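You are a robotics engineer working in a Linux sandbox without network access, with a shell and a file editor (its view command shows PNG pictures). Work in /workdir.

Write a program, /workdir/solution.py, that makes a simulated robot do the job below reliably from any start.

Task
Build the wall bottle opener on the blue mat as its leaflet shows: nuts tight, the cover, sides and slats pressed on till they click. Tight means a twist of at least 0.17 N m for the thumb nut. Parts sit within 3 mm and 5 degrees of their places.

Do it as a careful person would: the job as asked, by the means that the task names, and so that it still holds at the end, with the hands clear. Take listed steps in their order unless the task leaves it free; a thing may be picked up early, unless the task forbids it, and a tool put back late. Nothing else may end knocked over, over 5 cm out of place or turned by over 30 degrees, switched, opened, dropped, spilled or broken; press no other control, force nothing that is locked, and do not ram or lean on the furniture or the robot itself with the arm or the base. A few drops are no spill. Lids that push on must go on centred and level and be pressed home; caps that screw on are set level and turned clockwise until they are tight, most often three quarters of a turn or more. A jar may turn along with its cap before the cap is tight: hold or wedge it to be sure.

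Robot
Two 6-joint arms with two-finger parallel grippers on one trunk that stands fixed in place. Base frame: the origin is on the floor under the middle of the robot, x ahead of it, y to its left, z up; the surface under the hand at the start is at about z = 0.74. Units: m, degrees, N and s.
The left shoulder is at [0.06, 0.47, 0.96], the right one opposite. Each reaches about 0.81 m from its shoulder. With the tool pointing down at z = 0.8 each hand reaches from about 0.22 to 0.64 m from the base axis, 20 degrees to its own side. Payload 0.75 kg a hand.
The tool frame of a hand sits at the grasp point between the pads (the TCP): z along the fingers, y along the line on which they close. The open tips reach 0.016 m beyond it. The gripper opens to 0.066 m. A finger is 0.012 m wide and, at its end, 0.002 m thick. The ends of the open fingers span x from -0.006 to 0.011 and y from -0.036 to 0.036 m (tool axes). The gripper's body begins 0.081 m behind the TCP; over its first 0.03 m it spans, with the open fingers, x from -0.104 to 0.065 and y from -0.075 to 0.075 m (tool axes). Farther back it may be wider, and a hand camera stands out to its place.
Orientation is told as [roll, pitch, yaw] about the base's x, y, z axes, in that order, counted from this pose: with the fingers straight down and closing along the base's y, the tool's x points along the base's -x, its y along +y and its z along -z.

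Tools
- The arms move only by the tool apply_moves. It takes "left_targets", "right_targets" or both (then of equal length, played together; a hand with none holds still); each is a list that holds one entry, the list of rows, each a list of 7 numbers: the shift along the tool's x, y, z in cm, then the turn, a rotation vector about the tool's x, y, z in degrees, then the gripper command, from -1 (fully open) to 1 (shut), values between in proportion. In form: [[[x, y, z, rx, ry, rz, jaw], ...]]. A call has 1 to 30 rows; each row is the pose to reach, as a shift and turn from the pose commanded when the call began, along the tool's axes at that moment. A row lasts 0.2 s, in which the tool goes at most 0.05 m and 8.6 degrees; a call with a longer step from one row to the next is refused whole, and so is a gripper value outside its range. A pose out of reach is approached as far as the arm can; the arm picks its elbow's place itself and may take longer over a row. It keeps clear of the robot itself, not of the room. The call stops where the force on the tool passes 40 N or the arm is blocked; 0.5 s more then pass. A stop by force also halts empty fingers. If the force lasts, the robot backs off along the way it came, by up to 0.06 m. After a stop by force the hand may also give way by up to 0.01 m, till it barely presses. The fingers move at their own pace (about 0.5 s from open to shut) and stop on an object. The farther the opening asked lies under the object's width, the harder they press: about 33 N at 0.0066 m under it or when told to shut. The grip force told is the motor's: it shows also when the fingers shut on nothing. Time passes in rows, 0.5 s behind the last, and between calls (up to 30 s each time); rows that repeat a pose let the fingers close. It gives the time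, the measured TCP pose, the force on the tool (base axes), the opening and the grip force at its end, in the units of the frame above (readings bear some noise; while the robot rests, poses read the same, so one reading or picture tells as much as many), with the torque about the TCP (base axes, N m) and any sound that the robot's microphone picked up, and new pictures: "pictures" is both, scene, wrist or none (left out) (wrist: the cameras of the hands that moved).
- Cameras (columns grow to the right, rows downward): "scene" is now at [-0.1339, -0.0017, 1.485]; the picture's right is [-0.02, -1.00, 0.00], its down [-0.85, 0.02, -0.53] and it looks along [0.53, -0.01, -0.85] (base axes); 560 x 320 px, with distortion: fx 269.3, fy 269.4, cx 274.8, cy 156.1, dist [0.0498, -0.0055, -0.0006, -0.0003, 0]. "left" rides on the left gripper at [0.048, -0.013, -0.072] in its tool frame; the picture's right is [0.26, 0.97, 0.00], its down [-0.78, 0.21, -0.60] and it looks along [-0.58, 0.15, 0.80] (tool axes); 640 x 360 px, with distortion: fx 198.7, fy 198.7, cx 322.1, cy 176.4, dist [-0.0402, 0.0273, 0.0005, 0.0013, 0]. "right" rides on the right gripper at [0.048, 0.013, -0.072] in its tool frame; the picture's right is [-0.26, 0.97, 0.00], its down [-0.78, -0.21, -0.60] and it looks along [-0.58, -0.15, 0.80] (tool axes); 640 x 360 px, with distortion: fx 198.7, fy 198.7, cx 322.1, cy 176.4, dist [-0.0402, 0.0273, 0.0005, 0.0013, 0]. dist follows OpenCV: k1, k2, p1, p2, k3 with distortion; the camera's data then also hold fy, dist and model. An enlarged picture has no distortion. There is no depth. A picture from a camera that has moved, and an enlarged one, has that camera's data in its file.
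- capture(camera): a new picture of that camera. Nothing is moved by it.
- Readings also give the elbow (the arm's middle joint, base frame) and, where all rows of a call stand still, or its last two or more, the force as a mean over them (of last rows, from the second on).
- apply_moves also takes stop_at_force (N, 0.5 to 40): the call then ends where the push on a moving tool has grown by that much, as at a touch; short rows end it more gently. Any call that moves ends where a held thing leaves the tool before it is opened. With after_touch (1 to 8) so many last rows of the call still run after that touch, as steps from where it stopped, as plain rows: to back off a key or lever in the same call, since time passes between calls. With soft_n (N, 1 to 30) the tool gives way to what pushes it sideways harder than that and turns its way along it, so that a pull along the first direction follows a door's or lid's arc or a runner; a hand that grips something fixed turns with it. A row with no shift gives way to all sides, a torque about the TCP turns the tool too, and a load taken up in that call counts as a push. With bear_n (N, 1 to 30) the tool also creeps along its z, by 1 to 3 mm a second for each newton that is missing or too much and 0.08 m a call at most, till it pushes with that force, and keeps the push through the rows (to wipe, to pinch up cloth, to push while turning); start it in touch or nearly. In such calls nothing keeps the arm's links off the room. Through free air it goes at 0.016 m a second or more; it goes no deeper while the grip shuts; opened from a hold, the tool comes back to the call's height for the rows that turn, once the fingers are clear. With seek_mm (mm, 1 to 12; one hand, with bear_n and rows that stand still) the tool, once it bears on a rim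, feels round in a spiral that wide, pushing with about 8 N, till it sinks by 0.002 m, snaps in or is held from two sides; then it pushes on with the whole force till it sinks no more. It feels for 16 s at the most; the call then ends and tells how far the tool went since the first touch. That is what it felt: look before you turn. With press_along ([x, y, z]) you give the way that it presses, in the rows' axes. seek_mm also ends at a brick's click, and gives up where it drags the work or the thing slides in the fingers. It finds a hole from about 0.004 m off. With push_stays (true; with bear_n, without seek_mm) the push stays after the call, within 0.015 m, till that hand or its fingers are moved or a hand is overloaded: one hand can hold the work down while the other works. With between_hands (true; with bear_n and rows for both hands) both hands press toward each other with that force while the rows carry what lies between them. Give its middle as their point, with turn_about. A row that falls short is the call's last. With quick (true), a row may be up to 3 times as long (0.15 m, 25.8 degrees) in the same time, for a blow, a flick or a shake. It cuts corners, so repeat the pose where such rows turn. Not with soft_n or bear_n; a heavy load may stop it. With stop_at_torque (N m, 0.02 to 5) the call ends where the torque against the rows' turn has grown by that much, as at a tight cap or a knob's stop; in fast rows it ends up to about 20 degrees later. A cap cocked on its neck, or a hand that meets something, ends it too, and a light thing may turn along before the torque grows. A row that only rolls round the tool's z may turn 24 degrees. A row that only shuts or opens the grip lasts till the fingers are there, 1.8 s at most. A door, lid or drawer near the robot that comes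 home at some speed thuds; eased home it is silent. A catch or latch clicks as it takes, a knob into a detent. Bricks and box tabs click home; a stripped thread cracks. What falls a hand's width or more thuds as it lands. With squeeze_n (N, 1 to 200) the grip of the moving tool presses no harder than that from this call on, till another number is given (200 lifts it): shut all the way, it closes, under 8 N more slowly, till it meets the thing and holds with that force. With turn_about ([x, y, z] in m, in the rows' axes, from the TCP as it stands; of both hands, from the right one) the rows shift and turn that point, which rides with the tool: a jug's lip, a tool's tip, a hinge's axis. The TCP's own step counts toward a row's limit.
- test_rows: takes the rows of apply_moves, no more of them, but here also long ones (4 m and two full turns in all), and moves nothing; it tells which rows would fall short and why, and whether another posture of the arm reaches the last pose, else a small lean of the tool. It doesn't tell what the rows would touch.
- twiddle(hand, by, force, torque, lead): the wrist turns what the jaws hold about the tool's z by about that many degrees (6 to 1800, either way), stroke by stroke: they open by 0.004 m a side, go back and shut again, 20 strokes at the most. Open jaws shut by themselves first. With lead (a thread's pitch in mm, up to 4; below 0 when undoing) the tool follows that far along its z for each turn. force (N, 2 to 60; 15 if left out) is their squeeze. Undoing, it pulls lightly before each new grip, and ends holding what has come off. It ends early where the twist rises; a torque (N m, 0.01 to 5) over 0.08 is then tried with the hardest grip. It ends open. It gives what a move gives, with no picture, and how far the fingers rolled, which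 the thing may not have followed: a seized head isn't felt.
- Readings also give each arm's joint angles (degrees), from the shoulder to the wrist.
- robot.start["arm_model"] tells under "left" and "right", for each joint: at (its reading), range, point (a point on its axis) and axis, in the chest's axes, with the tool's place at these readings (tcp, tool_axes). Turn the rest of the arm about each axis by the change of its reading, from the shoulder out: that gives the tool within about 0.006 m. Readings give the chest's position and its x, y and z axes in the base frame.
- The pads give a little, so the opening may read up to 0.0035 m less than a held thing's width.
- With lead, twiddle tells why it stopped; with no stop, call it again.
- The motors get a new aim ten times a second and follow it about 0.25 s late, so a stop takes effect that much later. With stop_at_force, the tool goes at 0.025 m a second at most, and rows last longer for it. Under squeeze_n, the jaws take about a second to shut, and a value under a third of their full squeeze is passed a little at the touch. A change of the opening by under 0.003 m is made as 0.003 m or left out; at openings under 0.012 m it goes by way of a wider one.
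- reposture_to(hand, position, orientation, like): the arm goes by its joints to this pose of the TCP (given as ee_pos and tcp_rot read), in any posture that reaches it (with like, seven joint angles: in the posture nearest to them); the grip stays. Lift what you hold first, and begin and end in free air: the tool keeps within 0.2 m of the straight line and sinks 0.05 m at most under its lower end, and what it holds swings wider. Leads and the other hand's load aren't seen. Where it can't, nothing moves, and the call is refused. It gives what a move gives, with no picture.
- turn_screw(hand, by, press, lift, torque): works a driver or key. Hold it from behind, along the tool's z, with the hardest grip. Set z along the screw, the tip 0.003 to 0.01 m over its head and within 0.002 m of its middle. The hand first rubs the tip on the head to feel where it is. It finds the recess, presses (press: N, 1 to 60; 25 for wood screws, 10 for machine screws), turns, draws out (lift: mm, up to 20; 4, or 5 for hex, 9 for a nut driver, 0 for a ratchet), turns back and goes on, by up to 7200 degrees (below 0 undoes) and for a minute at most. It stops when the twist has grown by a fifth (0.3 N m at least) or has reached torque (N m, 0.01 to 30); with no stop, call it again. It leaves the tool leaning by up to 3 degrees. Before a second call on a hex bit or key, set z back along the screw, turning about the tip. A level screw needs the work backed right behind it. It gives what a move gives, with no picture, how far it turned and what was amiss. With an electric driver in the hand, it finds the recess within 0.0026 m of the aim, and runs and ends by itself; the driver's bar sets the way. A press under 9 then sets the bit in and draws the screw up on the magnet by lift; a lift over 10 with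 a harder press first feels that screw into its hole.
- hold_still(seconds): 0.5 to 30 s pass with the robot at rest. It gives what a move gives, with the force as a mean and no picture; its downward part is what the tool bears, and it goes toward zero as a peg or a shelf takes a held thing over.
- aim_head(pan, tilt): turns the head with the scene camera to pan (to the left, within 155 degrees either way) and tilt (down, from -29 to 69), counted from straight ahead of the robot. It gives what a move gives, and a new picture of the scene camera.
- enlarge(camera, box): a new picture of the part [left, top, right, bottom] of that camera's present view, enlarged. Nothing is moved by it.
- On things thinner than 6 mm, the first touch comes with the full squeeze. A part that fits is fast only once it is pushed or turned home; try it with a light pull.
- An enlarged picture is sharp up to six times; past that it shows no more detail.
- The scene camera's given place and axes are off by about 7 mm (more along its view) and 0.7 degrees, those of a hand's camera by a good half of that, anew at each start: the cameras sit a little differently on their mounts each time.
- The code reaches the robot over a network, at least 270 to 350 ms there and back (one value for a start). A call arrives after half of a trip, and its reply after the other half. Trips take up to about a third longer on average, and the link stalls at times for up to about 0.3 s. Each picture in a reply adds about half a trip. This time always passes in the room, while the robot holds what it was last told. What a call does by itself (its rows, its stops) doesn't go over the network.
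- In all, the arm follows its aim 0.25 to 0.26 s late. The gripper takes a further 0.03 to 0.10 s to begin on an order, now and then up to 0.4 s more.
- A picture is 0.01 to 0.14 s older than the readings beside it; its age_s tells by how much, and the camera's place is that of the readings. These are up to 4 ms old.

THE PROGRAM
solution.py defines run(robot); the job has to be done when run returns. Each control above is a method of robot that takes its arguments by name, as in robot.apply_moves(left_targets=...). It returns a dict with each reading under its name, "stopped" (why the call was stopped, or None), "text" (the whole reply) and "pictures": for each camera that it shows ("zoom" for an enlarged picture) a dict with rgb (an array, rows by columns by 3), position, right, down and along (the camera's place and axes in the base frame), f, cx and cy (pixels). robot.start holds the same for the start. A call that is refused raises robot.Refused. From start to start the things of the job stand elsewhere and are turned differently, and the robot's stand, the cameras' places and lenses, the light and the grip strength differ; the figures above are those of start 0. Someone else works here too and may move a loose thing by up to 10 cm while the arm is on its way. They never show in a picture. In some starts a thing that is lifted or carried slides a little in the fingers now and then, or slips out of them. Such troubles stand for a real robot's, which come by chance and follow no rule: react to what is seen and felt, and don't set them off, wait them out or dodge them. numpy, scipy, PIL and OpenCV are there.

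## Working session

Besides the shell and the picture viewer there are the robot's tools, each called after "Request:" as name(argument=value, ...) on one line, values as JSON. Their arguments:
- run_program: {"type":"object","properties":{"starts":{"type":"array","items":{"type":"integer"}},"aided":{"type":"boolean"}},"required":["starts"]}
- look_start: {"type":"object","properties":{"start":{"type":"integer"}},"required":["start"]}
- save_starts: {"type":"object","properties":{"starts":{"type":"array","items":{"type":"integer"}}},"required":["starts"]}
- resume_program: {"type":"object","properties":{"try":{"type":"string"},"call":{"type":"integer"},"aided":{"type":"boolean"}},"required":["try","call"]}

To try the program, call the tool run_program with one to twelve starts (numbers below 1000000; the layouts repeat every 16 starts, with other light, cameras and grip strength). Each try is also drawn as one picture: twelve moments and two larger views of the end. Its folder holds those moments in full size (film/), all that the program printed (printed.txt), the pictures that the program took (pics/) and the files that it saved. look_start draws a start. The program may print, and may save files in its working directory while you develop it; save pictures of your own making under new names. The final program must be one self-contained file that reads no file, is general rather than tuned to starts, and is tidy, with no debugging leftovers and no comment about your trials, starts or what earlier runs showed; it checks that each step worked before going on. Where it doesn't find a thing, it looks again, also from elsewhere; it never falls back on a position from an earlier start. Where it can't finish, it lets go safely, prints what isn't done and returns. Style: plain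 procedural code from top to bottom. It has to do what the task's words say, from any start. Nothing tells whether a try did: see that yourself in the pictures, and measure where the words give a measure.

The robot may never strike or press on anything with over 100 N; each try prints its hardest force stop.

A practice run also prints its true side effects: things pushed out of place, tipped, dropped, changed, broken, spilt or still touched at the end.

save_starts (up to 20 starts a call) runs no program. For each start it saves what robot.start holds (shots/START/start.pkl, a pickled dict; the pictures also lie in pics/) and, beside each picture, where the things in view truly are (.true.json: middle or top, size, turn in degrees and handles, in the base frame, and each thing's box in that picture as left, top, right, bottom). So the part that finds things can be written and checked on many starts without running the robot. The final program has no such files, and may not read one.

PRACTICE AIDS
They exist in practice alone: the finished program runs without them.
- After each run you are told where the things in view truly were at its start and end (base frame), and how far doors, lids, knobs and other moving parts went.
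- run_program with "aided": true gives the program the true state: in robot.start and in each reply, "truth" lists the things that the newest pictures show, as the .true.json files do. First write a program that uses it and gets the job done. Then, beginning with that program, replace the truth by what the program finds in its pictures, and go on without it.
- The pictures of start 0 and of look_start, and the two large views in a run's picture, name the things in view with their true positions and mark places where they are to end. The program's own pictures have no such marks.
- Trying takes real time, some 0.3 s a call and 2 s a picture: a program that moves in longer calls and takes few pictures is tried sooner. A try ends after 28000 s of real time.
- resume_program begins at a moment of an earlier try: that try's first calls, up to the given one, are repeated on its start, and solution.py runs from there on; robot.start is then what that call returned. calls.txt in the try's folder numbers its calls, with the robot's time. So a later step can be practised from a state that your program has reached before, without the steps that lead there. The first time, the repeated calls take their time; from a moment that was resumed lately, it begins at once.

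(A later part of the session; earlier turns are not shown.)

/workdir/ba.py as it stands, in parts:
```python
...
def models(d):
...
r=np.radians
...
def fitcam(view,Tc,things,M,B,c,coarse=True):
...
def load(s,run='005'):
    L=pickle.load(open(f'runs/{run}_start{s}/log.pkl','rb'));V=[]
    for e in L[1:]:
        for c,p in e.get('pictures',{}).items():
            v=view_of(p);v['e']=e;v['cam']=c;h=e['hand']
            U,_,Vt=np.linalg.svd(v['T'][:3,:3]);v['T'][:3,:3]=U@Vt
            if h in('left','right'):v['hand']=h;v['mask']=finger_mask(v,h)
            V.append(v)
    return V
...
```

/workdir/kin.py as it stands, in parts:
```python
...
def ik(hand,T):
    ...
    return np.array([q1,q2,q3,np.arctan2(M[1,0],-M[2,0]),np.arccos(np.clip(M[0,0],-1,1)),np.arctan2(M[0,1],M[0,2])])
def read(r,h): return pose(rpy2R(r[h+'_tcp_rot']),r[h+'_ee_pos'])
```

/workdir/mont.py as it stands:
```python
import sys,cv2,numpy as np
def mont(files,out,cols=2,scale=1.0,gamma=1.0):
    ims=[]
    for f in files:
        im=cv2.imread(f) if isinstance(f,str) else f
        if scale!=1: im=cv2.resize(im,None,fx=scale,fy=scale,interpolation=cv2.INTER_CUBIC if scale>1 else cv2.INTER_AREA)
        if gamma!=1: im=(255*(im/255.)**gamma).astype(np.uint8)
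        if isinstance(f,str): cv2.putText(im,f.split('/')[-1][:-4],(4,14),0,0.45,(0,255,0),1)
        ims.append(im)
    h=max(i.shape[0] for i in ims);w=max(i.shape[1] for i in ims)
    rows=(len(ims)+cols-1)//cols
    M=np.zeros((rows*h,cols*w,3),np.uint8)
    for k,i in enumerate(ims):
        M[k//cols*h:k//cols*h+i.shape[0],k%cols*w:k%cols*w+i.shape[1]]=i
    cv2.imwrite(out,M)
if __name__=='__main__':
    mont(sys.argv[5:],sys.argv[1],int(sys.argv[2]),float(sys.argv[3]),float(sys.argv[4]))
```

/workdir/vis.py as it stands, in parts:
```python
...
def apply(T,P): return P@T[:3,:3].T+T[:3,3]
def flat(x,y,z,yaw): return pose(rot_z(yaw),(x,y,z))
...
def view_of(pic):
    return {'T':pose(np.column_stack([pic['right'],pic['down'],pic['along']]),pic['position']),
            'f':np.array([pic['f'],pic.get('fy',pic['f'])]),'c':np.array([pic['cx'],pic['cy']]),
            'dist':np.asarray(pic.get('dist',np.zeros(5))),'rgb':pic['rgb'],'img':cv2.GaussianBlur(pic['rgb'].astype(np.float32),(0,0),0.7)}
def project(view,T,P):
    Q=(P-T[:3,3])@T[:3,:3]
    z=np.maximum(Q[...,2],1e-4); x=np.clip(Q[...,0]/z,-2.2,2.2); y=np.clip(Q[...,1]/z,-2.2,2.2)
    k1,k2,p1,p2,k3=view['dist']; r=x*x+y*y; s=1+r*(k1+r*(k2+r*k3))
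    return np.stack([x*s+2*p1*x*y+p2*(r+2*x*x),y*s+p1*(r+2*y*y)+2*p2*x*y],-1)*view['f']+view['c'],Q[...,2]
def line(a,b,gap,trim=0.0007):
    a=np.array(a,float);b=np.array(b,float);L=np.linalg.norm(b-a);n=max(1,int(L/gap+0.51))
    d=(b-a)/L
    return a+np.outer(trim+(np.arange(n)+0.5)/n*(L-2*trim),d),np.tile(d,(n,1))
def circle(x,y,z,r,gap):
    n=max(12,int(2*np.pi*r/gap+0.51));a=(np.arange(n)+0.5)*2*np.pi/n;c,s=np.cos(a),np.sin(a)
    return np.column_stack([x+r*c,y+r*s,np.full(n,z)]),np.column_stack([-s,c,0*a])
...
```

```bash
cd /workdir; cat > band.py <<'E'
from kin import *
import pickle,glob
np.set_printoptions(precision=2,suppress=True,linewidth=200)
L=pickle.load(open(sorted(glob.glob('runs/*/log.pkl'))[-1],'rb'));h='right';p0=None
f=lambda a,k=2:' '.join('%5.*f'%(k,x) for x in a)
for e in L:
    T=read(e,h);q=ik(h,T);qc=ik(h,e['cmd'][h])
    if p0 is not None:print(e['tag'].ljust(7),f((T[:3,3]-p0)*1e3,1),'|',f(np.degrees(qc-q)))
    p0=T[:3,3]
E
python3 band.py
```

```text
pre       0.5   0.4 -10.2 | -0.13 -0.52 -0.20 -0.01 -0.28 -0.09
zero     -0.1  -0.1  -0.5 | -0.13 -0.57 -0.17 -0.01 -0.36 -0.10
zero      0.0  -0.1   0.0 | -0.12 -0.56 -0.19 -0.01 -0.35 -0.09
zero     -0.1  -0.1  -0.2 | -0.12 -0.55 -0.26 -0.02 -0.30 -0.08
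zero      0.0  -0.1  -0.3 | -0.11 -0.60 -0.18 -0.01 -0.42 -0.08
zero     -0.1  -0.1  -0.4 | -0.11 -0.60 -0.26 -0.02 -0.34 -0.08
zero      0.0  -0.1  -0.2 | -0.11 -0.61 -0.30 -0.02 -0.30 -0.06
z.5      -0.1  -0.1  -0.3 | -0.11 -0.56 -0.33 -0.02 -0.30 -0.06
z.5       0.1   0.2  -0.3 | -0.11 -0.59 -0.24 -0.02 -0.37 -0.08
z.5      -0.3  -0.4  -2.1 | -0.11 -0.71 -0.28 -0.01 -0.41 -0.07
z.5       0.1   0.0  -0.2 | -0.10 -0.71 -0.23 -0.02 -0.46 -0.06
z.5       0.2   0.1  -0.2 | -0.09 -0.68 -0.25 -0.03 -0.37 -0.04
z.5       0.2   0.2   0.0 | -0.09 -0.70 -0.12 -0.03 -0.49 -0.05
z.5       0.1   0.0  -0.3 | -0.08 -0.70 -0.08 -0.03 -0.53 -0.04
z.5       0.0  -0.1  -0.2 | -0.08 -0.66 -0.08 -0.04 -0.56 -0.03
z.5       0.1   0.1  -0.1 | -0.08 -0.66  0.00 -0.03 -0.64 -0.03
z.5      -0.2  -0.1  -0.9 | -0.08 -0.70  0.02 -0.02 -0.72 -0.05
z.5       0.3   0.1  -0.5 | -0.07 -0.71  0.00 -0.04 -0.60 -0.02
z.5       0.5   0.5   0.3 | -0.07 -0.69  0.07 -0.05 -0.48 -0.01
z.5      -0.3  -0.3  -1.2 | -0.07 -0.71 -0.00 -0.05 -0.49 -0.01
z.5      -0.1   0.0  -0.3 | -0.08 -0.68 -0.01 -0.04 -0.50 -0.03
z.5       0.0  -0.1  -0.2 | -0.07 -0.70  0.10 -0.04 -0.71 -0.02
z.5       0.1   0.3  -0.1 | -0.08 -0.67  0.11 -0.03 -0.64 -0.04
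z2        0.4   0.2  -1.9 | -0.07 -0.71  0.16 -0.05 -0.55 -0.02
z2       -0.7  -0.3  -1.8 | -0.10 -0.56 -0.08 -0.03 -0.47 -0.06
z2        0.2  -0.3  -1.8 | -0.06 -0.62  0.16 -0.04 -0.83 -0.02
z2       -0.1   0.0  -1.2 | -0.08 -0.46 -0.06  0.04 -0.59 -0.19
z2        0.3   0.2  -1.9 | -0.08 -0.47 -0.04  0.03 -0.49 -0.17
z2        0.3   0.1  -1.2 | -0.06 -0.47  0.12  0.02 -0.65 -0.16
z2        0.0   0.0  -2.8 | -0.06 -0.54  0.08  0.02 -0.54 -0.15
z2        0.2   0.2  -2.1 | -0.06 -0.60  0.18  0.02 -0.58 -0.16
z2slow   -0.4  -0.7  -2.5 | -0.04 -0.59  0.12  0.02 -0.73 -0.13
z2slow   -0.1  -0.1  -1.0 | -0.04 -0.43  0.01  0.01 -0.67 -0.12
z2slow   -0.1   0.2  -2.6 | -0.06 -0.54  0.12  0.04 -0.78 -0.17
z2slow    0.1  -0.1  -2.3 | -0.05 -0.57  0.12  0.02 -0.74 -0.14
z2slow    0.0  -0.3  -2.0 | -0.02 -0.54  0.05  0.00 -0.71 -0.10
z2slow    0.2   0.1  -1.5 | -0.01 -0.50  0.04 -0.01 -0.64 -0.09
z2slow    0.0   0.0  -1.6 | -0.01 -0.46  0.06 -0.01 -0.70 -0.09
z2slow   -0.6  -0.4  -4.0 | -0.03 -0.60 -0.04  0.01 -0.67 -0.11
y1        0.0  -0.3  -1.0 |  0.08 -0.56 -0.28 -0.08 -0.56  0.05
y1       -0.1  -0.1  -1.0 |  0.16 -0.54 -0.49 -0.15 -0.47  0.19
y1       -0.4   0.2  -1.9 |  0.19 -0.64 -0.64 -0.17 -0.43  0.24
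y1        0.2  -0.1   0.0 |  0.27 -0.53 -0.86 -0.16 -0.32  0.39
y1        0.8   0.3   0.3 |  0.37 -0.51 -0.81 -0.16 -0.38  0.39
y1        0.5   0.8   0.5 |  0.45 -0.51 -0.72 -0.30 -0.48  0.65
y1        0.4   1.4  -1.0 |  0.44 -0.70 -0.56 -0.31 -0.45  0.65
y1       -0.1   0.3   0.1 |  0.49 -0.58 -0.76 -0.35 -0.37  0.73
y1       -0.3   0.7   0.0 |  0.49 -0.50 -0.91 -0.36 -0.29  0.73
y1       -0.2   0.8  -0.6 |  0.49 -0.50 -1.04 -0.36 -0.17  0.74
y1        1.2   2.0   0.5 |  0.50 -0.74 -0.47 -0.37 -0.50  0.74
y1       -0.6   1.6  -0.1 |  0.41 -0.75 -0.48 -0.29 -0.48  0.60
y1       -0.1   0.3   0.2 |  0.44 -0.62 -0.68 -0.24 -0.41  0.50
y1       -0.1   1.3  -1.3 |  0.40 -0.80 -0.56 -0.22 -0.44  0.45
y1       -0.4   1.1   0.0 |  0.33 -0.71 -0.77  0.01 -0.22  0.20
y1        0.7   0.9  -0.1 |  0.39 -0.85 -0.50 -0.04 -0.46  0.29
y1hold   -0.1   0.2   0.1 |  0.44 -0.71 -0.73 -0.09 -0.36  0.38
y1hold    0.0   1.4   0.8 |  0.43 -0.65 -0.72 -0.16 -0.33  0.51
y1hold    0.1   0.3  -0.3 |  0.49 -0.59 -0.89 -0.22 -0.22  0.61
y1hold    0.0   1.3   0.1 |  0.47 -0.62 -0.81 -0.20 -0.27  0.57
y1hold   -0.5   1.6   0.0 |  0.38 -0.63 -0.79 -0.14 -0.28  0.44
y1hold    0.0   0.5  -0.1 |  0.42 -0.56 -0.94 -0.17 -0.20  0.50
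y1hold    0.1   1.8  -0.1 |  0.36 -0.69 -0.70 -0.13 -0.30  0.42
y1hold   -0.1   0.7   0.1 |  0.38 -0.62 -0.81 -0.14 -0.26  0.44
y1force  -0.2   1.4  -0.1 |  0.33 -0.66 -0.77 -0.11 -0.28  0.38
y1force   0.9   0.9  -0.1 |  0.41 -0.78 -0.56 -0.17 -0.37  0.49
y1force  -0.4   0.7   0.2 |  0.40 -0.65 -0.74 -0.17 -0.30  0.48
y1force  -0.1   1.4  -0.5 |  0.40 -0.74 -0.69 -0.33 -0.27  0.61
y1force  -0.3   0.4  -0.5 |  0.40 -0.70 -0.83 -0.27 -0.27  0.47
y1force   0.5   1.3  -0.8 |  0.42 -0.88 -0.65 -0.28 -0.27  0.49
y1force   0.1   1.4   0.5 |  0.39 -0.90 -0.49 -0.27 -0.40  0.46
y1force  -0.1   0.3   0.1 |  0.46 -0.77 -0.72 -0.39 -0.30  0.70
still    -0.1   1.0  -0.2 |  0.37 -0.88 -0.60 -0.33 -0.22  0.57
still     0.0   0.8   0.1 |  0.31 -0.98 -0.37 -0.28 -0.34  0.48
still     0.0   0.5  -0.1 |  0.28 -1.02 -0.36 -0.25 -0.22  0.43
still    -0.2   0.0   0.1 |  0.26 -0.98 -0.41 -0.24 -0.21  0.40
```

```bash
cd /workdir; cat > rect.py <<'E'
from ba import *
from mont import mont
D,sets=pickle.load(open('ba.pkl','rb'));print({k:round(float(v),2) for k,v in D.items()})
def survey(s):
    L=pickle.load(open(f'runs/007_start{s}/log.pkl','rb'));V=[view_of(e['pictures']['zoom']) for e in L if e['tag']=='survey']
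    tr=[e for e in L if e['tag']=='head'][0]['truth'];b=[t for t in tr if t['name']=='back board'][0];c=[t for t in tr if t['name']=='crate bottom'][0]['centre']
    X,Y=c[0]+0.122,c[1]
    th=[('board',flat(*b['centre'][:2],.742,r(b['yaw']))),('mat',flat(X,Y,.74,0)),('tray',flat(X,Y,.74,0))]
    for t in tr:
        if t['name']=='crate slat':th.append(('slat',flat(*t['centre'][:2],.752,r(t['yaw']))))
        if t['name']=='pale plinth':th.append(('plinth',flat(*t['centre'][:2],.752,r(t['yaw']))))
    for v in V: v['Tc'],w,n=fitcam(v,v['T'],th,models(D),np.diag([.006]*3+[.01]*3),v['T'][:3,3])
    return V,X,Y
def rectify(V,P):
    out=np.zeros(P.shape[:2]+(3,),np.uint8)
    for v in V:
        uv,z=project(v,v['Tc'],P);H,W=v['rgb'].shape[:2];ok=(uv[...,0]>0)&(uv[...,0]<W-1)&(uv[...,1]>0)&(uv[...,1]<H-1)&(z>0)
        im=cv2.remap(v['rgb'][:,:,::-1].copy(),uv.astype(np.float32),None,cv2.INTER_LINEAR);out[ok]=im[ok]
    return out
if __name__=='__main__':
    V,X,Y=survey(12);ims=[]
    xs=np.arange(220,-340,-0.8);ys=np.arange(330,-320,-0.8)
    P=np.stack(np.broadcast_arrays(X+xs[:,None]*1e-3,Y+ys[None]*1e-3,0.744),-1);im=rectify(V,P)
    for x in range(-300,220,50):cv2.putText(im,'-%d'%x if 0 else '_%d'%x,(0,int((220-x)/.8)),0,0.4,(0,255,0))
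    for y in range(-300,330,50):cv2.putText(im,'|%d'%y,(int((330-y)/.8),12),0,0.4,(0,255,0))
    ims.append(im)
    Vh=[v for v in sets[0][0]]
    xs=np.arange(-170,130,0.8);zs=np.arange(300,-10,-0.8)
    P=np.stack(np.broadcast_arrays(X+xs[None]*1e-3,Y+0.259,0.74+zs[:,None]*1e-3),-1)
    P2=P+[.535-X,.04-Y,0];best=max(Vh,key=lambda v:(rectify([v],P2[::8,::8]).sum(2)>0).mean()+0.1*v['Tc'][1,2])
    im2=rectify([best],P2)
    for x in range(-150,130,50):cv2.putText(im2,'|%d'%x,(int((x+170)/.8),12),0,0.4,(0,255,0))
    for z in range(0,300,50):cv2.putText(im2,'_%d'%z,(0,int((300-z)/.8)),0,0.4,(0,255,0))
    o=np.zeros((im.shape[0],im.shape[1]+im2.shape[1],3),np.uint8);o[:,:im.shape[1]]=im;o[:im2.shape[0],im.shape[1]:]=im2
    cv2.imwrite('v/a.png',(255*(o/255.)**0.7).astype(np.uint8))
E
python3 rect.py
```

```text
{'bt': 19.58, 'g0': 77.51, 'g1': 138.57, 'gv0': 36.68, 'gv1': 49.33, 'e0': 142.75, 'e1': 151.64, 'ev': 36.77, 'ru': 15.85, 'rr': 13.3, 'rh': 27.93, 'ri': 10.36, 's1': -135.29, 's2': -45.49, 'sr': 2.6, 'mx': 180.03, 'my': 75.04, 'ph': 45.11, 'pr': 3.53, 'ot': 4.84, 'oh': 45.06, 'orr': 3.54, 'st': 52.52, 'sp': 29.14, 'spr': 2.98, 'lh': 43.08, 'lr': 3.29, 'nb': 8.06, 'nr': 11.77, 'nbr': 7.6, 'nh': 3.05, 'tx0': -257.44, 'tx1': -95.46, 'ty0': -205.42, 'ty1': 215.51, 'tz': 3.67}
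```

View /workdir/v/a.png

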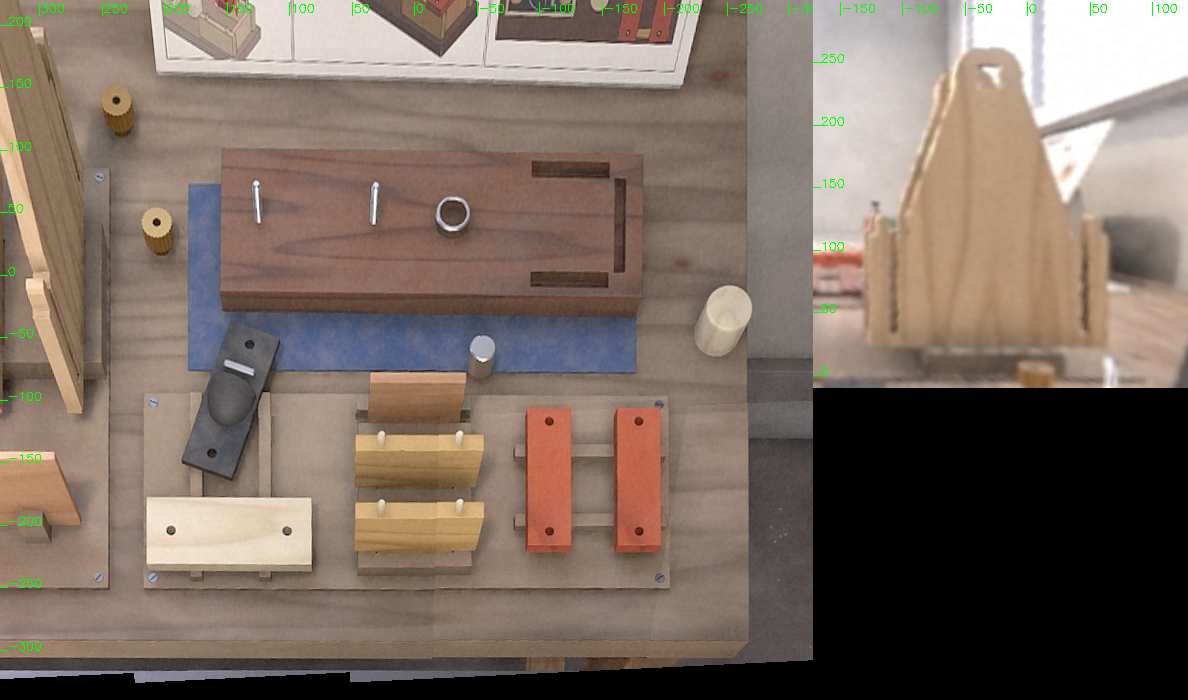

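```bash
cd /workdir; cat > body.py <<'E'
from ba import *
from mont import mont
L=pickle.load(open('runs/006_start0/log.pkl','rb'));ims=[]
for i,e in enumerate(L):
    if e['tag']=='bodyz':
        v=view_of(e['pictures']['zoom']);T=read(L[i-1],'right');im=v['rgb'][:,:,::-1].copy();im=(255*(im/255.)**0.55).astype(np.uint8)
        for b in((-28,28,-75,75,-112,-85),(-104,-28,-25,25,-130,-85),(28,65,-8,34,-100,-66),(-25,25,-30,30,-200,-112)):
            lo,hi=np.array(b[0::2])*1e-3,np.array(b[1::2])*1e-3
            C=np.array([[(lo,hi)[k>>j&1][j] for j in range(3)] for k in range(8)]);uv=project(v,v['T'],apply(T,C))[0].round().astype(int)
            for k in range(8):
                for j in range(3):
                    if not k>>j&1:cv2.line(im,tuple(uv[k]),tuple(uv[k|1<<j]),(0,255,0),1)
        ims.append(im)
mont([ims[i] for i in(0,1,3,5)],'v/a.png',2,1,1)
E
python3 body.py
```

```text
(no output)
```

View /workdir/v/a.png

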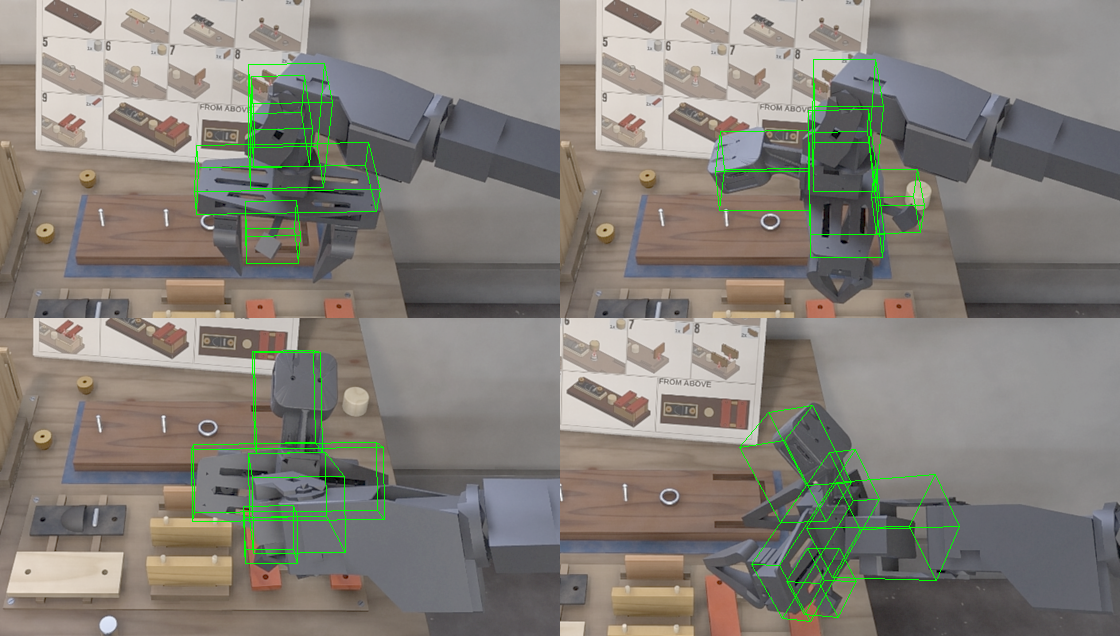

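```bash
mkdir -p /workdir/src; cd /workdir/src; cat > a_geometry.py <<'E'
"""Builds the wall bottle opener on the blue mat, in the order of its leaflet.

Things are found and measured by fitting the edges of their shapes to the pictures. Each picture of
a hand camera also teaches the program how that arm's true pose differs from its readings.
Lengths are in metres and angles in radians; only the shapes are given in millimetres.
"""
import cv2
import numpy as np
from scipy.spatial import ConvexHull
from scipy.spatial.transform import Rotation

MM = 0.001
DEG = np.pi / 180
TABLE = 0.74
UP = np.array([0.0, 0.0, 1.0])
HANDS = ('left', 'right')


# ---------------------------------------------------------------- rigid motions

def pose(turn=np.eye(3), place=(0, 0, 0)):
    turn = np.asarray(turn)
    out = np.zeros(turn.shape[:-2] + (4, 4))
    out[..., :3, :3], out[..., :3, 3], out[..., 3, 3] = turn, place, 1
    return out


def rotation(vector):
    return Rotation.from_rotvec(vector).as_matrix()


def about(axis, angle):
    """Rotation matrices about the x, y or z axis (0, 1, 2), for one angle or an array of them."""
    i, j = (axis + 1) % 3, (axis + 2) % 3
    out = np.zeros(np.shape(angle) + (3, 3))
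    out[..., axis, axis] = 1
    out[..., i, i] = out[..., j, j] = np.cos(angle)
    out[..., j, i], out[..., i, j] = np.sin(angle), -np.sin(angle)
    return out


def flat(x, y, z, yaw=0.0):
    return pose(about(2, yaw), (x, y, z))


def raised(frame, height):
    return flat(0, 0, height) @ frame


def invert(frame):
    back = np.swapaxes(frame[..., :3, :3], -1, -2)
    return pose(back, -(back @ frame[..., :3, 3:])[..., 0])


def carry(frame, points):
    return points @ frame[:3, :3].T + frame[:3, 3]


def twisted(frame, twist, pivot=None):
    """The frame shifted by twist[:3] and turned by twist[3:] about the pivot (its origin if none)."""
    pivot = frame[:3, 3] if pivot is None else pivot
    turn = rotation(twist[3:])
    return pose(turn @ frame[:3, :3], pivot + turn @ (frame[:3, 3] - pivot) + twist[:3])


def difference(start, end):
    """The twist that takes start to end."""
    turn = Rotation.from_matrix(end[:3, :3] @ start[:3, :3].T).as_rotvec()
    return np.r_[end[:3, 3] - start[:3, 3], turn]


def size(vector):
    return float(np.linalg.norm(vector))


def yaw_of(frame):
    return np.arctan2(frame[1, 0], frame[0, 0])


def spread(shift=0.0, height=0.0, tilt=0.0, yaw=0.0):
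    """Columns of twists, each as large as the doubt about a pose in that direction."""
    sizes = np.array([shift, shift, height, tilt, tilt, yaw])
    return np.diag(sizes)[:, sizes > 0]


# ---------------------------------------------------------------- shapes

def straight_edge(start, end, normals, gap):
    start, end = np.array(start, float), np.array(end, float)
    length = size(end - start)
    count = max(1, round(length / gap))
    along = (end - start) / length
    points = start + np.outer(0.7 + (np.arange(count) + 0.5) / count * (length - 1.4), along)
    return np.hstack([points, np.tile(np.r_[along, normals[0], normals[1]], (count, 1))])


def round_edge(x, y, radius, z, facing, outer, gap):
    angle = np.linspace(0, 2 * np.pi, max(14, round(8 * radius / gap)), endpoint=False)
    out = np.column_stack([np.cos(angle), np.sin(angle), 0 * angle])
    face = np.tile(UP * facing, (len(angle), 1))
    return np.hstack([out * radius + (x, y, z), np.cross(UP, out), face, out if outer else face])


def box_edges(low, high, top_only, gap):
    edges = []
    for i, a, b in np.ndindex(3, 2, 2):
        j, k = (i + 1) % 3, (i + 2) % 3
        start = low.copy()
        start[j], start[k] = (low, high)[a][j], (low, high)[b][k]
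        end = start.copy()
        end[i] = high[i]
        if not top_only:
            edges.append(straight_edge(start, end, (np.eye(3)[j] * (2 * a - 1), np.eye(3)[k] * (2 * b - 1)), gap))
        elif i < 2 and start[2] == high[2]:
            edges.append(straight_edge(start, end, (UP, UP), gap))
    return edges


def make_shape(*pieces, gap=1.2):
    """Edge points and convex solids of a list of pieces.

    box: a solid with edges; block: one without; rim: only the top edges of a box; rod: an upright
    cylinder; hole: a circle on a face that looks up or down; wire: one edge; hull: a solid round points.
    """
    edges, rods, corners = [np.zeros((0, 12))], [], []
    for kind, *numbers in pieces:
        numbers = np.array(numbers, float)
        if kind in ('box', 'block', 'rim'):
            low, high = numbers[0::2], numbers[1::2]
            if kind != 'block':
                edges += box_edges(low, high, kind == 'rim', gap)
            if kind != 'rim':
                corners.append(np.array([np.where(pick, high, low) for pick in np.ndindex(2, 2, 2)]))
        elif kind == 'rod':
            x, y, radius, low, high, bevel = numbers
            edges += [round_edge(x, y, radius - 0.3 * bevel, high - 0.3 * bevel, 1, True, gap),
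                      round_edge(x, y, radius, low, -1, True, gap)]
            rods.append(np.array([x, y, radius, low, high - bevel]) * MM)
            ring = about(2, np.arange(12) * np.pi / 6) @ (radius, 0, 0)
            corners.append(np.vstack([ring + (x, y, low), ring + (x, y, high)]))
        elif kind == 'hole':
            edges.append(round_edge(*numbers, False, gap))
        elif kind == 'wire':
            edges.append(straight_edge(*numbers, (UP, -UP), gap))
        else:
            corners.append(numbers)
    edges = np.vstack(edges)
    edges[:, :3] *= MM
    solids = [(np.unique(ConvexHull(c * MM).equations.round(7), axis=0), c.min(0) * MM, c.max(0) * MM) for c in corners]
    every = np.vstack(corners) * MM
    return {'edges': edges, 'gap': gap * MM, 'rods': rods, 'solids': solids, 'corners': every,
            'middle': (every.min(0) + every.max(0)) / 2, 'radius': size(np.ptp(every, axis=0)) / 2}


def both_faces(x, y, radius, top):
    return ('hole', x, y, radius, top, 1), ('hole', x, y, radius, 0, -1)


SHAPES = {
    'bench': make_shape(
        ('rim', -75, 75, -180, 180, 0, 2), ('rim', -257.4, -95.5, -205.4, 215.5, 0, 3.7),
        ('block', -75, 75, -180, 180, -9, 2), ('block', -257, -96, -205, 215, -9, 4),
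        ('block', -250, -100, 167, 177, 0, 12), ('block', -250, -100, 113, 123, 0, 12),
        ('block', -153, -143, -200, -80, 0, 12), ('block', -207, -197, -200, -80, 0, 12),
        ('block', -242, -106, -46, 46, 0, 18), gap=3),
    'board': make_shape(
        ('box', -164.8, 164.8, -55.8, 55.8, 0, 19.7), ('rim', 142.7, 151.6, -36.7, 36.7, 0, 19.8),
        ('rim', 77.5, 138.5, 36.7, 49.3, 0, 19.8), ('rim', 77.5, 138.5, -49.3, -36.7, 0, 19.8),
        ('rod', 16, 0, 13.3, 20, 28, 0.8), ('hole', 16, 0, 10.4, 27.5, 1),
        ('rod', -135, 0, 2.7, 20, 49, 1), ('rod', -45, 0, 2.7, 20, 49, 1), gap=2),
    'plinth': make_shape(('box', -64, 64, -26, 26, 0, 10), *both_faces(-45, 0, 3.5, 10), *both_faces(45, 0, 3.5, 10)),
    'opener': make_shape(
        ('box', -58, 58, -21, 21, 0, 5), *both_faces(-45, 0, 3.5, 5), *both_faces(45, 0, 3.5, 5),
        ('block', -22, 9, -17, 17, 5, 20), ('box', 19.5, 24.5, -14, 14, 5, 13)),
    'nut': make_shape(('rod', 0, 0, 11.8, 8, 21, 0), ('rod', 0, 0, 7.6, 0, 8, 0), *both_faces(0, 0, 3, 21)),
    'slug': make_shape(('rod', 0, 0, 10, 0, 20, 1)),
    'cover': make_shape(('rod', 0, 0, 18, 0, 26, 1)),
    'bottom': make_shape(('box', -36, 36, -4, 4, 0, 49)),
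    'side': make_shape(('box', -48, 48, -6, 6, 8, 52.5), ('box', -30, 30, -6, 6, 0, 8),
                       ('rod', -29, 0, 3, 52.5, 61, 1), ('rod', 29, 0, 3, 52.5, 61, 1)),
    'slat': make_shape(('box', -17, 17, -54, 54, 0, 10), *both_faces(0, -43, 3.3, 10), *both_faces(0, 43, 3.3, 10)),
}

# What else stands on the table, seen from the mat's middle: the next kit and the leaflet.
SURROUNDINGS = make_shape(
    ('block', -295, 600, -268, 900, -40, 0), ('block', -257, 85, 243, 700, -9, 4),
    ('block', -88, 28, 246, 520, 0, 26), ('block', -127, 67, 257, 470, 20, 127),
    ('hull', *[(x, y, z) for y in (257, 336) for x, z in ((-102, 125), (42, 125), (-57, 262), (-3, 262))]),
    ('block', -215, -185, 262, 480, 0, 88),
    ('hull', *[(x, y, z) for y in (-240, 240) for x, z in ((160, 0), (400, 0), (250, 270), (400, 270))]))


def finger_shape(opening):
    """Both fingers in the tool's frame, at this opening."""
    pieces = []
    for side in (-1, 1):
        def at(*points):
            return [(x, side * (opening / 2 / MM + y), z) for x, y, z in points]
        pieces += [('wire', *at(*wire)) for wire in FINGER_WIRES]
        pieces += [('hull', *at(*hull)) for hull in FINGER_HULLS]
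    return make_shape(*pieces)


FINGER_WIRES = [((4.85, 0, 16), (-4.85, 0, 16)), ((-4.85, 0, 16), (-17, 3.8, -20)), ((4.85, 1, 16), (9, 14, -20)),
                ((-1.45, 1.6, -1.6), (4.7, 4.7, -32)), ((-1.45, 1.6, -1.6), (-12, 4.6, -32))]
FINGER_HULLS = [[(5, 0, 16), (-5, 0, 16), (5, 2, 16), (-5, 2, 16), (15.5, 5.7, -38), (12, 21, -38), (-24, 5.7, -38), (-20, 21, -38)],
                [(x, y, z) for y in (6, 32) for x, z in ((14, -38), (20, -52), (18, -64), (28, -85), (-28, -85), (-26, -38))]]


def outline(shape, eye):
    """Points and directions of those edges of a shape that face the eye, all in the shape's frame."""
    edges = shape['edges']
    ray = eye - edges[:, :3]
    facing = ((ray * edges[:, 6:9]).sum(1) > 0) | ((ray * edges[:, 9:]).sum(1) > 0)
    parts, shown = [edges[:, :6]], [facing]
    for x, y, radius, low, high in shape['rods']:
        away = np.hypot(eye[0] - x, eye[1] - y)
        heights = np.linspace(low + MM, high - MM, max(2, round((high - low) / shape['gap'])))
        for side in (-1, 1):
            angle = np.arctan2(eye[1] - y, eye[0] - x) + side * np.arccos(min(1, radius / away))
            line = np.tile([x + radius * np.cos(angle), y + radius * np.sin(angle), 0, 0, 0, 1], (len(heights), 1))
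            line[:, 2] = heights
            parts.append(line)
            shown.append(np.full(len(heights), away > 1.3 * radius))
    index = np.nonzero(np.concatenate(shown))[0]
    edges = np.vstack(parts)[index]
    return edges[:, :3], edges[:, 3:], index


def hidden(points, eye, body):
    """Which points the body hides from the eye."""
    back = invert(body['pose'])
    eye = carry(back, eye)
    rays = carry(back, points) - eye
    out = np.zeros(len(points), bool)
    for planes, _, _ in body['shape']['solids']:
        rate = rays @ planes[:, :3].T + 1e-12
        share = -(planes[:, :3] @ eye + planes[:, 3] + 0.0004) / rate
        out |= np.where(rate < 0, share, 0).max(1) < np.minimum(np.where(rate > 0, share, 1).min(1), 1)
    return out


def distance(points, bodies, limit=0.07):
    """How far each point is from the nearest body, up to the limit; below zero inside one."""
    every = points.reshape(-1, 3)
    out = np.full(len(every), limit)
    for body in bodies:
        local = carry(invert(body['pose']), every)
        shape = body['shape']
        around = np.nonzero(((local - shape['middle']) ** 2).sum(1) < (shape['radius'] + limit) ** 2)[0]
        local = local[around]
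        for planes, low, high in shape['solids']:
            outside = np.linalg.norm(np.maximum(np.maximum(low - local, local - high), 0), axis=1)
            near = outside < out[around]
            depth = (local[near] @ planes[:, :3].T + planes[:, 3]).max(1)
            depth = np.where(depth > 0, np.maximum(depth, outside[near]), depth)
            out[around[near]] = np.minimum(out[around[near]], depth)
    return out.reshape(points.shape[:-1])


E
cat > b_vision.py <<'E'
# ---------------------------------------------------------------- fitting shapes to pictures

def picture_of(raw):
    axes = Rotation.from_matrix(np.column_stack([raw['right'], raw['down'], raw['along']])).as_matrix()
    return {'pose': pose(axes, raw['position']), 'focal': np.array([raw['f'], raw.get('fy', raw['f'])]),
            'centre': np.array([raw['cx'], raw['cy']]), 'lens': raw.get('dist', [0] * 5),
            'image': cv2.GaussianBlur(raw['rgb'].astype(np.float32), (0, 0), 0.7)}


def project(picture, points):
    local = carry(invert(picture['pose']), points)
    depth = np.maximum(local[..., 2], 1e-4)
    x, y = np.clip(local[..., 0] / depth, -2.2, 2.2), np.clip(local[..., 1] / depth, -2.2, 2.2)
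    k1, k2, p1, p2, k3 = picture['lens']
    r = x * x + y * y
    scale = 1 + r * (k1 + r * (k2 + r * k3))
    bent = np.stack([x * scale + 2 * p1 * x * y + p2 * (r + 2 * x * x),
                     y * scale + p1 * (r + 2 * y * y) + 2 * p2 * x * y], -1)
    return bent * picture['focal'] + picture['centre'], depth


def in_frame(picture, pixels, depth, border=4):
    height, width = picture['image'].shape[:2]
    return (depth > 0.02) & (pixels > border).all(-1) & (pixels < (width - 1 - border, height - 1 - border)).all(-1)


def edge_samples(picture, bodies, screens=(), spacing=5):
    """Evenly spaced edge points of the bodies that the picture should show, past the screens."""
    eye = picture['pose'][:3, 3]
    columns = []
    for number, body in enumerate(bodies):
        points, along, index = outline(body['shape'], carry(invert(body['pose']), eye))
        columns.append((carry(body['pose'], points), along @ body['pose'][:3, :3].T * body['shape']['gap'],
                        index, np.full(len(index), number)))
    points, along, index, owner = map(np.concatenate, zip(*columns))
    pixels, depth = project(picture, points)
    step = (project(picture, points + 0.05 * along)[0] - pixels) / 0.05
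    length = np.linalg.norm(step, axis=1) + 1e-9
    keep = np.nonzero(in_frame(picture, pixels, depth) & (index * 0.618 % 1 < length / spacing - 1e-6))[0]
    for body in [*bodies, *screens]:
        keep = keep[~hidden(points[keep], eye, body)]
    normal = step[keep, ::-1] * (1, -1) / length[keep, None]
    return {'point': points[keep], 'pixel': pixels[keep], 'normal': normal, 'depth': depth[keep],
            'owner': owner[keep], 'index': index[keep]}


def colours_at(picture, pixels):
    return cv2.remap(picture['image'], pixels.astype(np.float32), None, cv2.INTER_LINEAR, borderMode=cv2.BORDER_REPLICATE)


def edges_across(picture, samples, reach):
    """Places and strengths (0 to 1) of the picture's edges along each sample's normal."""
    pixel, normal = samples['pixel'][:, None], samples['normal'][:, None]
    if not len(pixel):
        return np.zeros((2, 0, 2 * reach + 1))
    line = pixel + np.arange(-reach - 2, reach + 3)[:, None] * normal
    colour = sum(colours_at(picture, line + side * normal[..., ::-1] * (-1, 1)) for side in (-1.3, 0, 1.3)) / 3
    change = np.linalg.norm(colour[:, 2:] - colour[:, :-2], axis=2) / 2
    before, here, after = change[:, :-2], change[:, 1:-1], change[:, 2:]
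    peak = (here > before) & (here >= after)
    place = np.arange(-reach, reach + 1) + 0.5 * peak * (before - after) / np.minimum(before - 2 * here + after, -1e-6)
    contrast = (here / (colour[:, 2:-2].mean(2) + 30)) ** 2
    return place, peak * contrast / (contrast + 0.04 ** 2)


def pixel_motion(picture, points, pivot, twists):
    """How the points move in the picture for each of the twists about the pivot."""
    local = carry(invert(picture['pose']), points)
    move = (twists[:3].T + np.cross(twists[3:].T, (points - pivot)[:, None])) @ picture['pose'][:3, :3]
    return (move[..., :2] - move[..., 2:] * (local[:, :2] / local[:, 2:])[:, None]) / local[:, 2:, None] * picture['focal']


def edge_maps(picture, blur):
    """Half-size maps of the edges' strength for twelve directions."""
    if 'edges' not in picture:
        image = picture['image']
        dx, dy = cv2.Sobel(image, -1, 1, 0) / 8, cv2.Sobel(image, -1, 0, 1) / 8
        xx, xy, yy = (dx * dx).sum(2), (dx * dy).sum(2), (dy * dy).sum(2)
        contrast = (xx + yy) / (image.mean(2) + 30) ** 2
        strength, angle = contrast / (contrast + 0.05 ** 2), np.arctan2(2 * xy, xx - yy)
        picture['edges'] = [cv2.pyrDown(strength * np.exp(6 * (np.cos(angle - k * np.pi / 6) - 1))) for k in range(12)]
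    return np.stack([cv2.GaussianBlur(layer, (0, 0), blur / 2) for layer in picture['edges']]) * (blur + 1) / 2


def edge_support(maps, pixels, normals):
    """The mean of the maps over each row of pixels."""
    layer = np.round(np.arctan2(normals[:, 1], normals[:, 0]) / (np.pi / 12)).astype(int) % 12
    column = np.clip(pixels[..., 0] / 2 + 0.5, 0, maps.shape[2] - 1).astype(int)
    row = np.clip(pixels[..., 1] / 2 + 0.5, 0, maps.shape[1] - 1).astype(int)
    return maps[layer, row, column].mean(-1)


def mover(members, twists, pivot=None):
    """Bodies and pictures that move as one, and the doubt about their pose."""
    pivot = members[0]['pose'][:3, 3] if pivot is None else pivot
    return {'members': members, 'twists': twists, 'pivot': pivot.copy(), 'moved': np.zeros(twists.shape[1])}


def shift_mover(group, amount):
    twist = group['twists'] @ amount
    for member in group['members']:
        member['pose'] = twisted(member['pose'], twist, group['pivot'])
    group['pivot'] += twist[:3]
    group['moved'] += amount


def sample_motion(picture, bodies, samples, group):
    members = [id(member) for member in group['members']]
    sense = np.array([id(body) in members for body in bodies], float) - (id(picture) in members)
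    return pixel_motion(picture, samples['point'], group['pivot'], group['twists']) * sense[samples['owner'], None, None]


def rough_fit(picture, bodies, screens, group):
    """Moves a group to the best of many random poses within its doubt, then searches ever closer."""
    samples = edge_samples(picture, bodies, screens, spacing=5 if len(bodies) == 1 else 11)
    if len(samples['pixel']) < 12:
        return
    motion = sample_motion(picture, bodies, samples, group)
    count = motion.shape[1]
    doubt = np.median(np.linalg.norm(motion, axis=(1, 2)))
    random = np.random.default_rng(0)
    best, scatter = np.zeros(count), 1.3 * np.eye(count)
    for blur, tries in ((10, 2500), (6, 1500), (3.5, 700), (2, 400)):
        if blur > max(doubt, 3.5):
            continue
        maps = edge_maps(picture, blur)
        for _ in range(2):
            guesses = best + random.standard_normal((tries, count)) @ scatter.T
            guesses[0] = best
            pixels = samples['pixel'] + np.tensordot(guesses, motion, (1, 1))
            merit = edge_support(maps, pixels, samples['normal']) - 0.002 * ((guesses + group['moved']) ** 2).sum(1)
            leaders = guesses[np.argsort(-merit)[:max(14, tries // 40)]]
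            best = leaders[0]
            scatter = np.linalg.cholesky((leaders - best).T @ (leaders - best) / len(leaders) + 1e-4 * np.eye(count))
    shift_mover(group, best)


def fine_fit(pictures, bodies, screens, groups, rounds=((8, (4, 3, 2.5)), (6, (2.5, 2, 1.5)), (4, (1.2, 1, 1)))):
    """Least-squares fit of the groups' poses. Notes in each body how many of its edge points were in
    view and how well they match, and in each group the doubt that is left."""
    ends = np.cumsum([0] + [len(group['moved']) for group in groups])
    for reach, widths in rounds:
        columns = []
        for picture in pictures:
            samples = edge_samples(picture, bodies, screens)
            motion = np.hstack([sample_motion(picture, bodies, samples, group) for group in groups])
            noise = np.hypot(1, 0.0003 * picture['focal'][0] / samples['depth'])
            columns.append(((motion * samples['normal'][:, None]).sum(2), noise, samples['owner'],
                            *edges_across(picture, samples, reach)))
        slope, noise, owner, place, strength = map(np.concatenate, zip(*columns))
        moved = np.concatenate([group['moved'] for group in groups])
        step = np.zeros(len(moved))
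        for width in widths:
            scale = np.maximum(width, 0.8 * noise)[:, None]
            merit = strength * np.exp(-0.5 * ((place - (slope @ step)[:, None]) / scale) ** 2)
            match = merit.max(1)
            weighted = slope.T * (0.5 * match / noise ** 2)
            doubt = np.linalg.inv(weighted @ slope + np.eye(len(moved)))
            step = doubt @ (weighted @ place[np.arange(len(place)), merit.argmax(1)] - moved)
        for group, first, last in zip(groups, ends, ends[1:]):
            shift_mover(group, step[first:last])
            group['doubt'] = doubt[first:last, first:last]
    for number, body in enumerate(bodies):
        body['seen'] = int((owner == number).sum())
        body['match'] = match[owner == number].sum() / max(body['seen'], 1)
    return match.sum() / max(len(match), 1), len(match)


E
cat > ../build.py <<'E'
import glob,sys
text=''.join(open(f).read() for f in sorted(glob.glob('/workdir/src/[a-z]_*.py')))
open('/workdir/main.py','w').write(text.rstrip()+'\n')
E
cd ..; python3 build.py; cat > dbg.py <<'E'
from main import *
import pickle,glob,time
from mont import mont
np.set_printoptions(precision=2,suppress=True,linewidth=200)
cv2.setNumThreads(1)
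def draw(pic,bodies,screens=(),sc=1,gamma=0.75,crop=None,colors=None):
    im=np.clip(pic['image'][:,:,::-1],0,255);im=(255*(im/255.)**gamma).astype(np.uint8)
    im=cv2.resize(im,None,fx=sc,fy=sc,interpolation=cv2.INTER_CUBIC if sc>1 else cv2.INTER_AREA)
    if bodies:
        s=edge_samples(pic,bodies,screens,spacing=5/sc)
        for u,o in zip(s['pixel'],s['owner']): cv2.circle(im,tuple(np.round(((u+.5)*sc-.5)*16).astype(int)),9,colors[o] if colors else(0,255,0),-1,cv2.LINE_AA,4)
    if crop: im=im[int(crop[1]*sc):int(crop[3]*sc),int(crop[0]*sc):int(crop[2]*sc)]
    return np.ascontiguousarray(im)
DOWN=np.diag([-1.,1,-1])
def readT(r,h): return pose(Rotation.from_euler('xyz',r[h+'_tcp_rot'],degrees=True).as_matrix()@DOWN,r[h+'_ee_pos'])
E
cat > fing.py <<'E'
from dbg import *
import main
L=pickle.load(open('runs/006_start0/log.pkl','rb'));S={}
for i,e in enumerate(L):
    if e['tag']=='fing':
        h=e['hand'];T=readT(e,h);ps=[picture_of(e['pictures'][h]),picture_of(L[i+1]['pictures']['zoom'])]
        for p in ps:p['pose']=invert(T)@p['pose']
        S.setdefault(h,[]).append((e[h+'_finger_gap'],ps))
W=np.array(main.FINGER_WIRES,float)
off={'right':np.array([-8,0,4.7,0,0,0])*1e-3,'left':np.zeros(6)}
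for h in S:
    g,ps=S[h][0];b={'shape':finger_shape(g),'pose':np.eye(4)};m=mover([b],spread(.005,.005,.004,.004),np.array([.048,0,-.072]))
    b['shape']['solids']=[];rough_fit(ps[0],[b],[],m);print(h,fine_fit(ps,[b],[],[m]),m['twists']@m['moved']*1e3);off[h]=b['pose']
def shape(W,g):
    main.FINGER_WIRES[:]=[tuple(map(tuple,w)) for w in W];s=finger_shape(g);s['solids']=[];return s
for it in range(8):
    H=np.eye(W.size+12)*0.3;G=np.zeros(W.size+12);Y=[]
    for k,h in enumerate(S):
        for g,ps in S[h][:4]:
            b={'shape':shape(W,g),'pose':off[h]};E=b['shape']['edges']
            for p in ps:
                s=edge_samples(p,[b]);J=np.zeros((len(s['pixel']),W.size+12))
                side=np.sign(E[s['index'],1]);P=E[s['index'],:3]*1e3;P[:,1]=side*P[:,1]-g*500
                d=np.array([np.linalg.norm(np.cross(P-w[0],w[1]-w[0]),axis=1)/size(w[1]-w[0]) for w in W]);wi=d.argmin(0)
                t=((P-W[wi,0])*(W[wi,1]-W[wi,0])).sum(1)/((W[wi,1]-W[wi,0])**2).sum(1)
                M=(pixel_motion(p,s['point'],np.array([.048,0,-.072]),np.diag([1e-3]*3+[.001]*3))*s['normal'][:,None]).sum(2)
                J[:,W.size+6*k:W.size+6*k+6]=M;M=M[:,:3].copy();M[:,1]*=side
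                for n in range(len(P)):J[n,wi[n]*6:wi[n]*6+3]=M[n]*(1-t[n]);J[n,wi[n]*6+3:wi[n]*6+6]=M[n]*t[n]
                pl,st=edges_across(p,s,14);me=st*np.exp(-.5*(pl/[8,6,4,3,2,1.5,1,1][it])**2);y=pl[np.arange(len(pl)),me.argmax(1)];w=me.max(1)
                H+=J.T@(J*w[:,None]);G+=J.T@(w*y);Y.append((w,wi))
    H[:6,:6]+=np.diag([1,0,1,1,0,1])*1e4
    x=np.linalg.solve(H,G);W+=x[:W.size].reshape(W.shape)
    for k,h in enumerate(S):off[h]=twisted(off[h],x[W.size+6*k:W.size+6*k+6]*1e-3,np.array([.048,0,-.072]))
    w,wi=map(np.concatenate,zip(*Y));print(it,[round(w[wi==k].mean(),2) for k in range(len(W))])
print(W.reshape(-1,6));print({h:difference(np.eye(4),off[h])*1e3 for h in off})
ims=[]
for h,k in(('right',0),('left',2)):
    g,ps=S[h][k];main.FINGER_WIRES[:]=[tuple(map(tuple,w)) for w in W];b={'shape':shape(W,g),'pose':off[h]};im=draw(ps[0],[b],sc=1.5,gamma=.6)
    uv=np.stack(np.meshgrid(np.arange(0,640,2.),np.arange(0,360,2.)),-1).reshape(-1,2);K=np.array([[ps[0]['focal'][0],0,ps[0]['centre'][0]],[0,ps[0]['focal'][1],ps[0]['centre'][1]],[0,0,1]])
    xy=cv2.undistortPoints(uv[:,None],K,np.array(ps[0]['lens']))[:,0];P=carry(ps[0]['pose'],np.c_[xy,np.ones(len(xy))])
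    m=hidden(P,ps[0]['pose'][:3,3],{'shape':finger_shape(g),'pose':off[h]}).reshape(180,320).astype(np.uint8)
    cv2.drawContours(im,cv2.findContours(cv2.resize(m,(960,540),interpolation=0),cv2.RETR_LIST,1)[0],-1,(0,0,255),1);ims.append(im[130:])
mont(ims,'v/a.png',1)
E
python3 fing.py
```

```text
right (np.float64(0.5739030749540323), 296) [ 7.76  3.55 -3.54  1.59 -2.74 -1.35]
left (np.float64(0.5753980334940024), 300) [ 1.55  0.26  0.54 -3.03 -3.04  2.22]
0 [np.float64(0.99), np.float64(0.96), np.float64(0.55), np.float64(0.96), np.float64(0.95)]
1 [np.float64(0.98), np.float64(0.97), np.float64(0.52), np.float64(0.96), np.float64(0.96)]
2 [np.float64(0.98), np.float64(0.97), np.float64(0.38), np.float64(0.84), np.float64(0.94)]
3 [np.float64(0.98), np.float64(0.94), np.float64(0.35), np.float64(0.78), np.float64(0.93)]
4 [np.float64(0.96), np.float64(0.91), np.float64(0.28), np.float64(0.73), np.float64(0.9)]
5 [np.float64(0.95), np.float64(0.89), np.float64(0.24), np.float64(0.71), np.float64(0.87)]
6 [np.float64(0.9), np.float64(0.83), np.float64(0.19), np.float64(0.67), np.float64(0.8)]
7 [np.float64(0.9), np.float64(0.84), np.float64(0.19), np.float64(0.69), np.float64(0.81)]
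[[  4.85  -0.11  16.    -4.85  -0.16  16.  ]
 [ -2.69  -0.45  19.79 -20.32   4.44 -28.7 ]
 [  3.03  15.62  -2.88   7.11  22.05 -32.87]
 [ -2.05   1.2    6.     6.3    5.34 -35.82]
 [ -1.77   2.17  -4.91 -14.6    5.73 -41.38]]
{'right': array([ 6.51,  3.51, -3.98, -2.88, -5.94, -4.26]), 'left': array([ 0.75,  0.39,  0.06,  0.05, -0.91, -4.92])}
```

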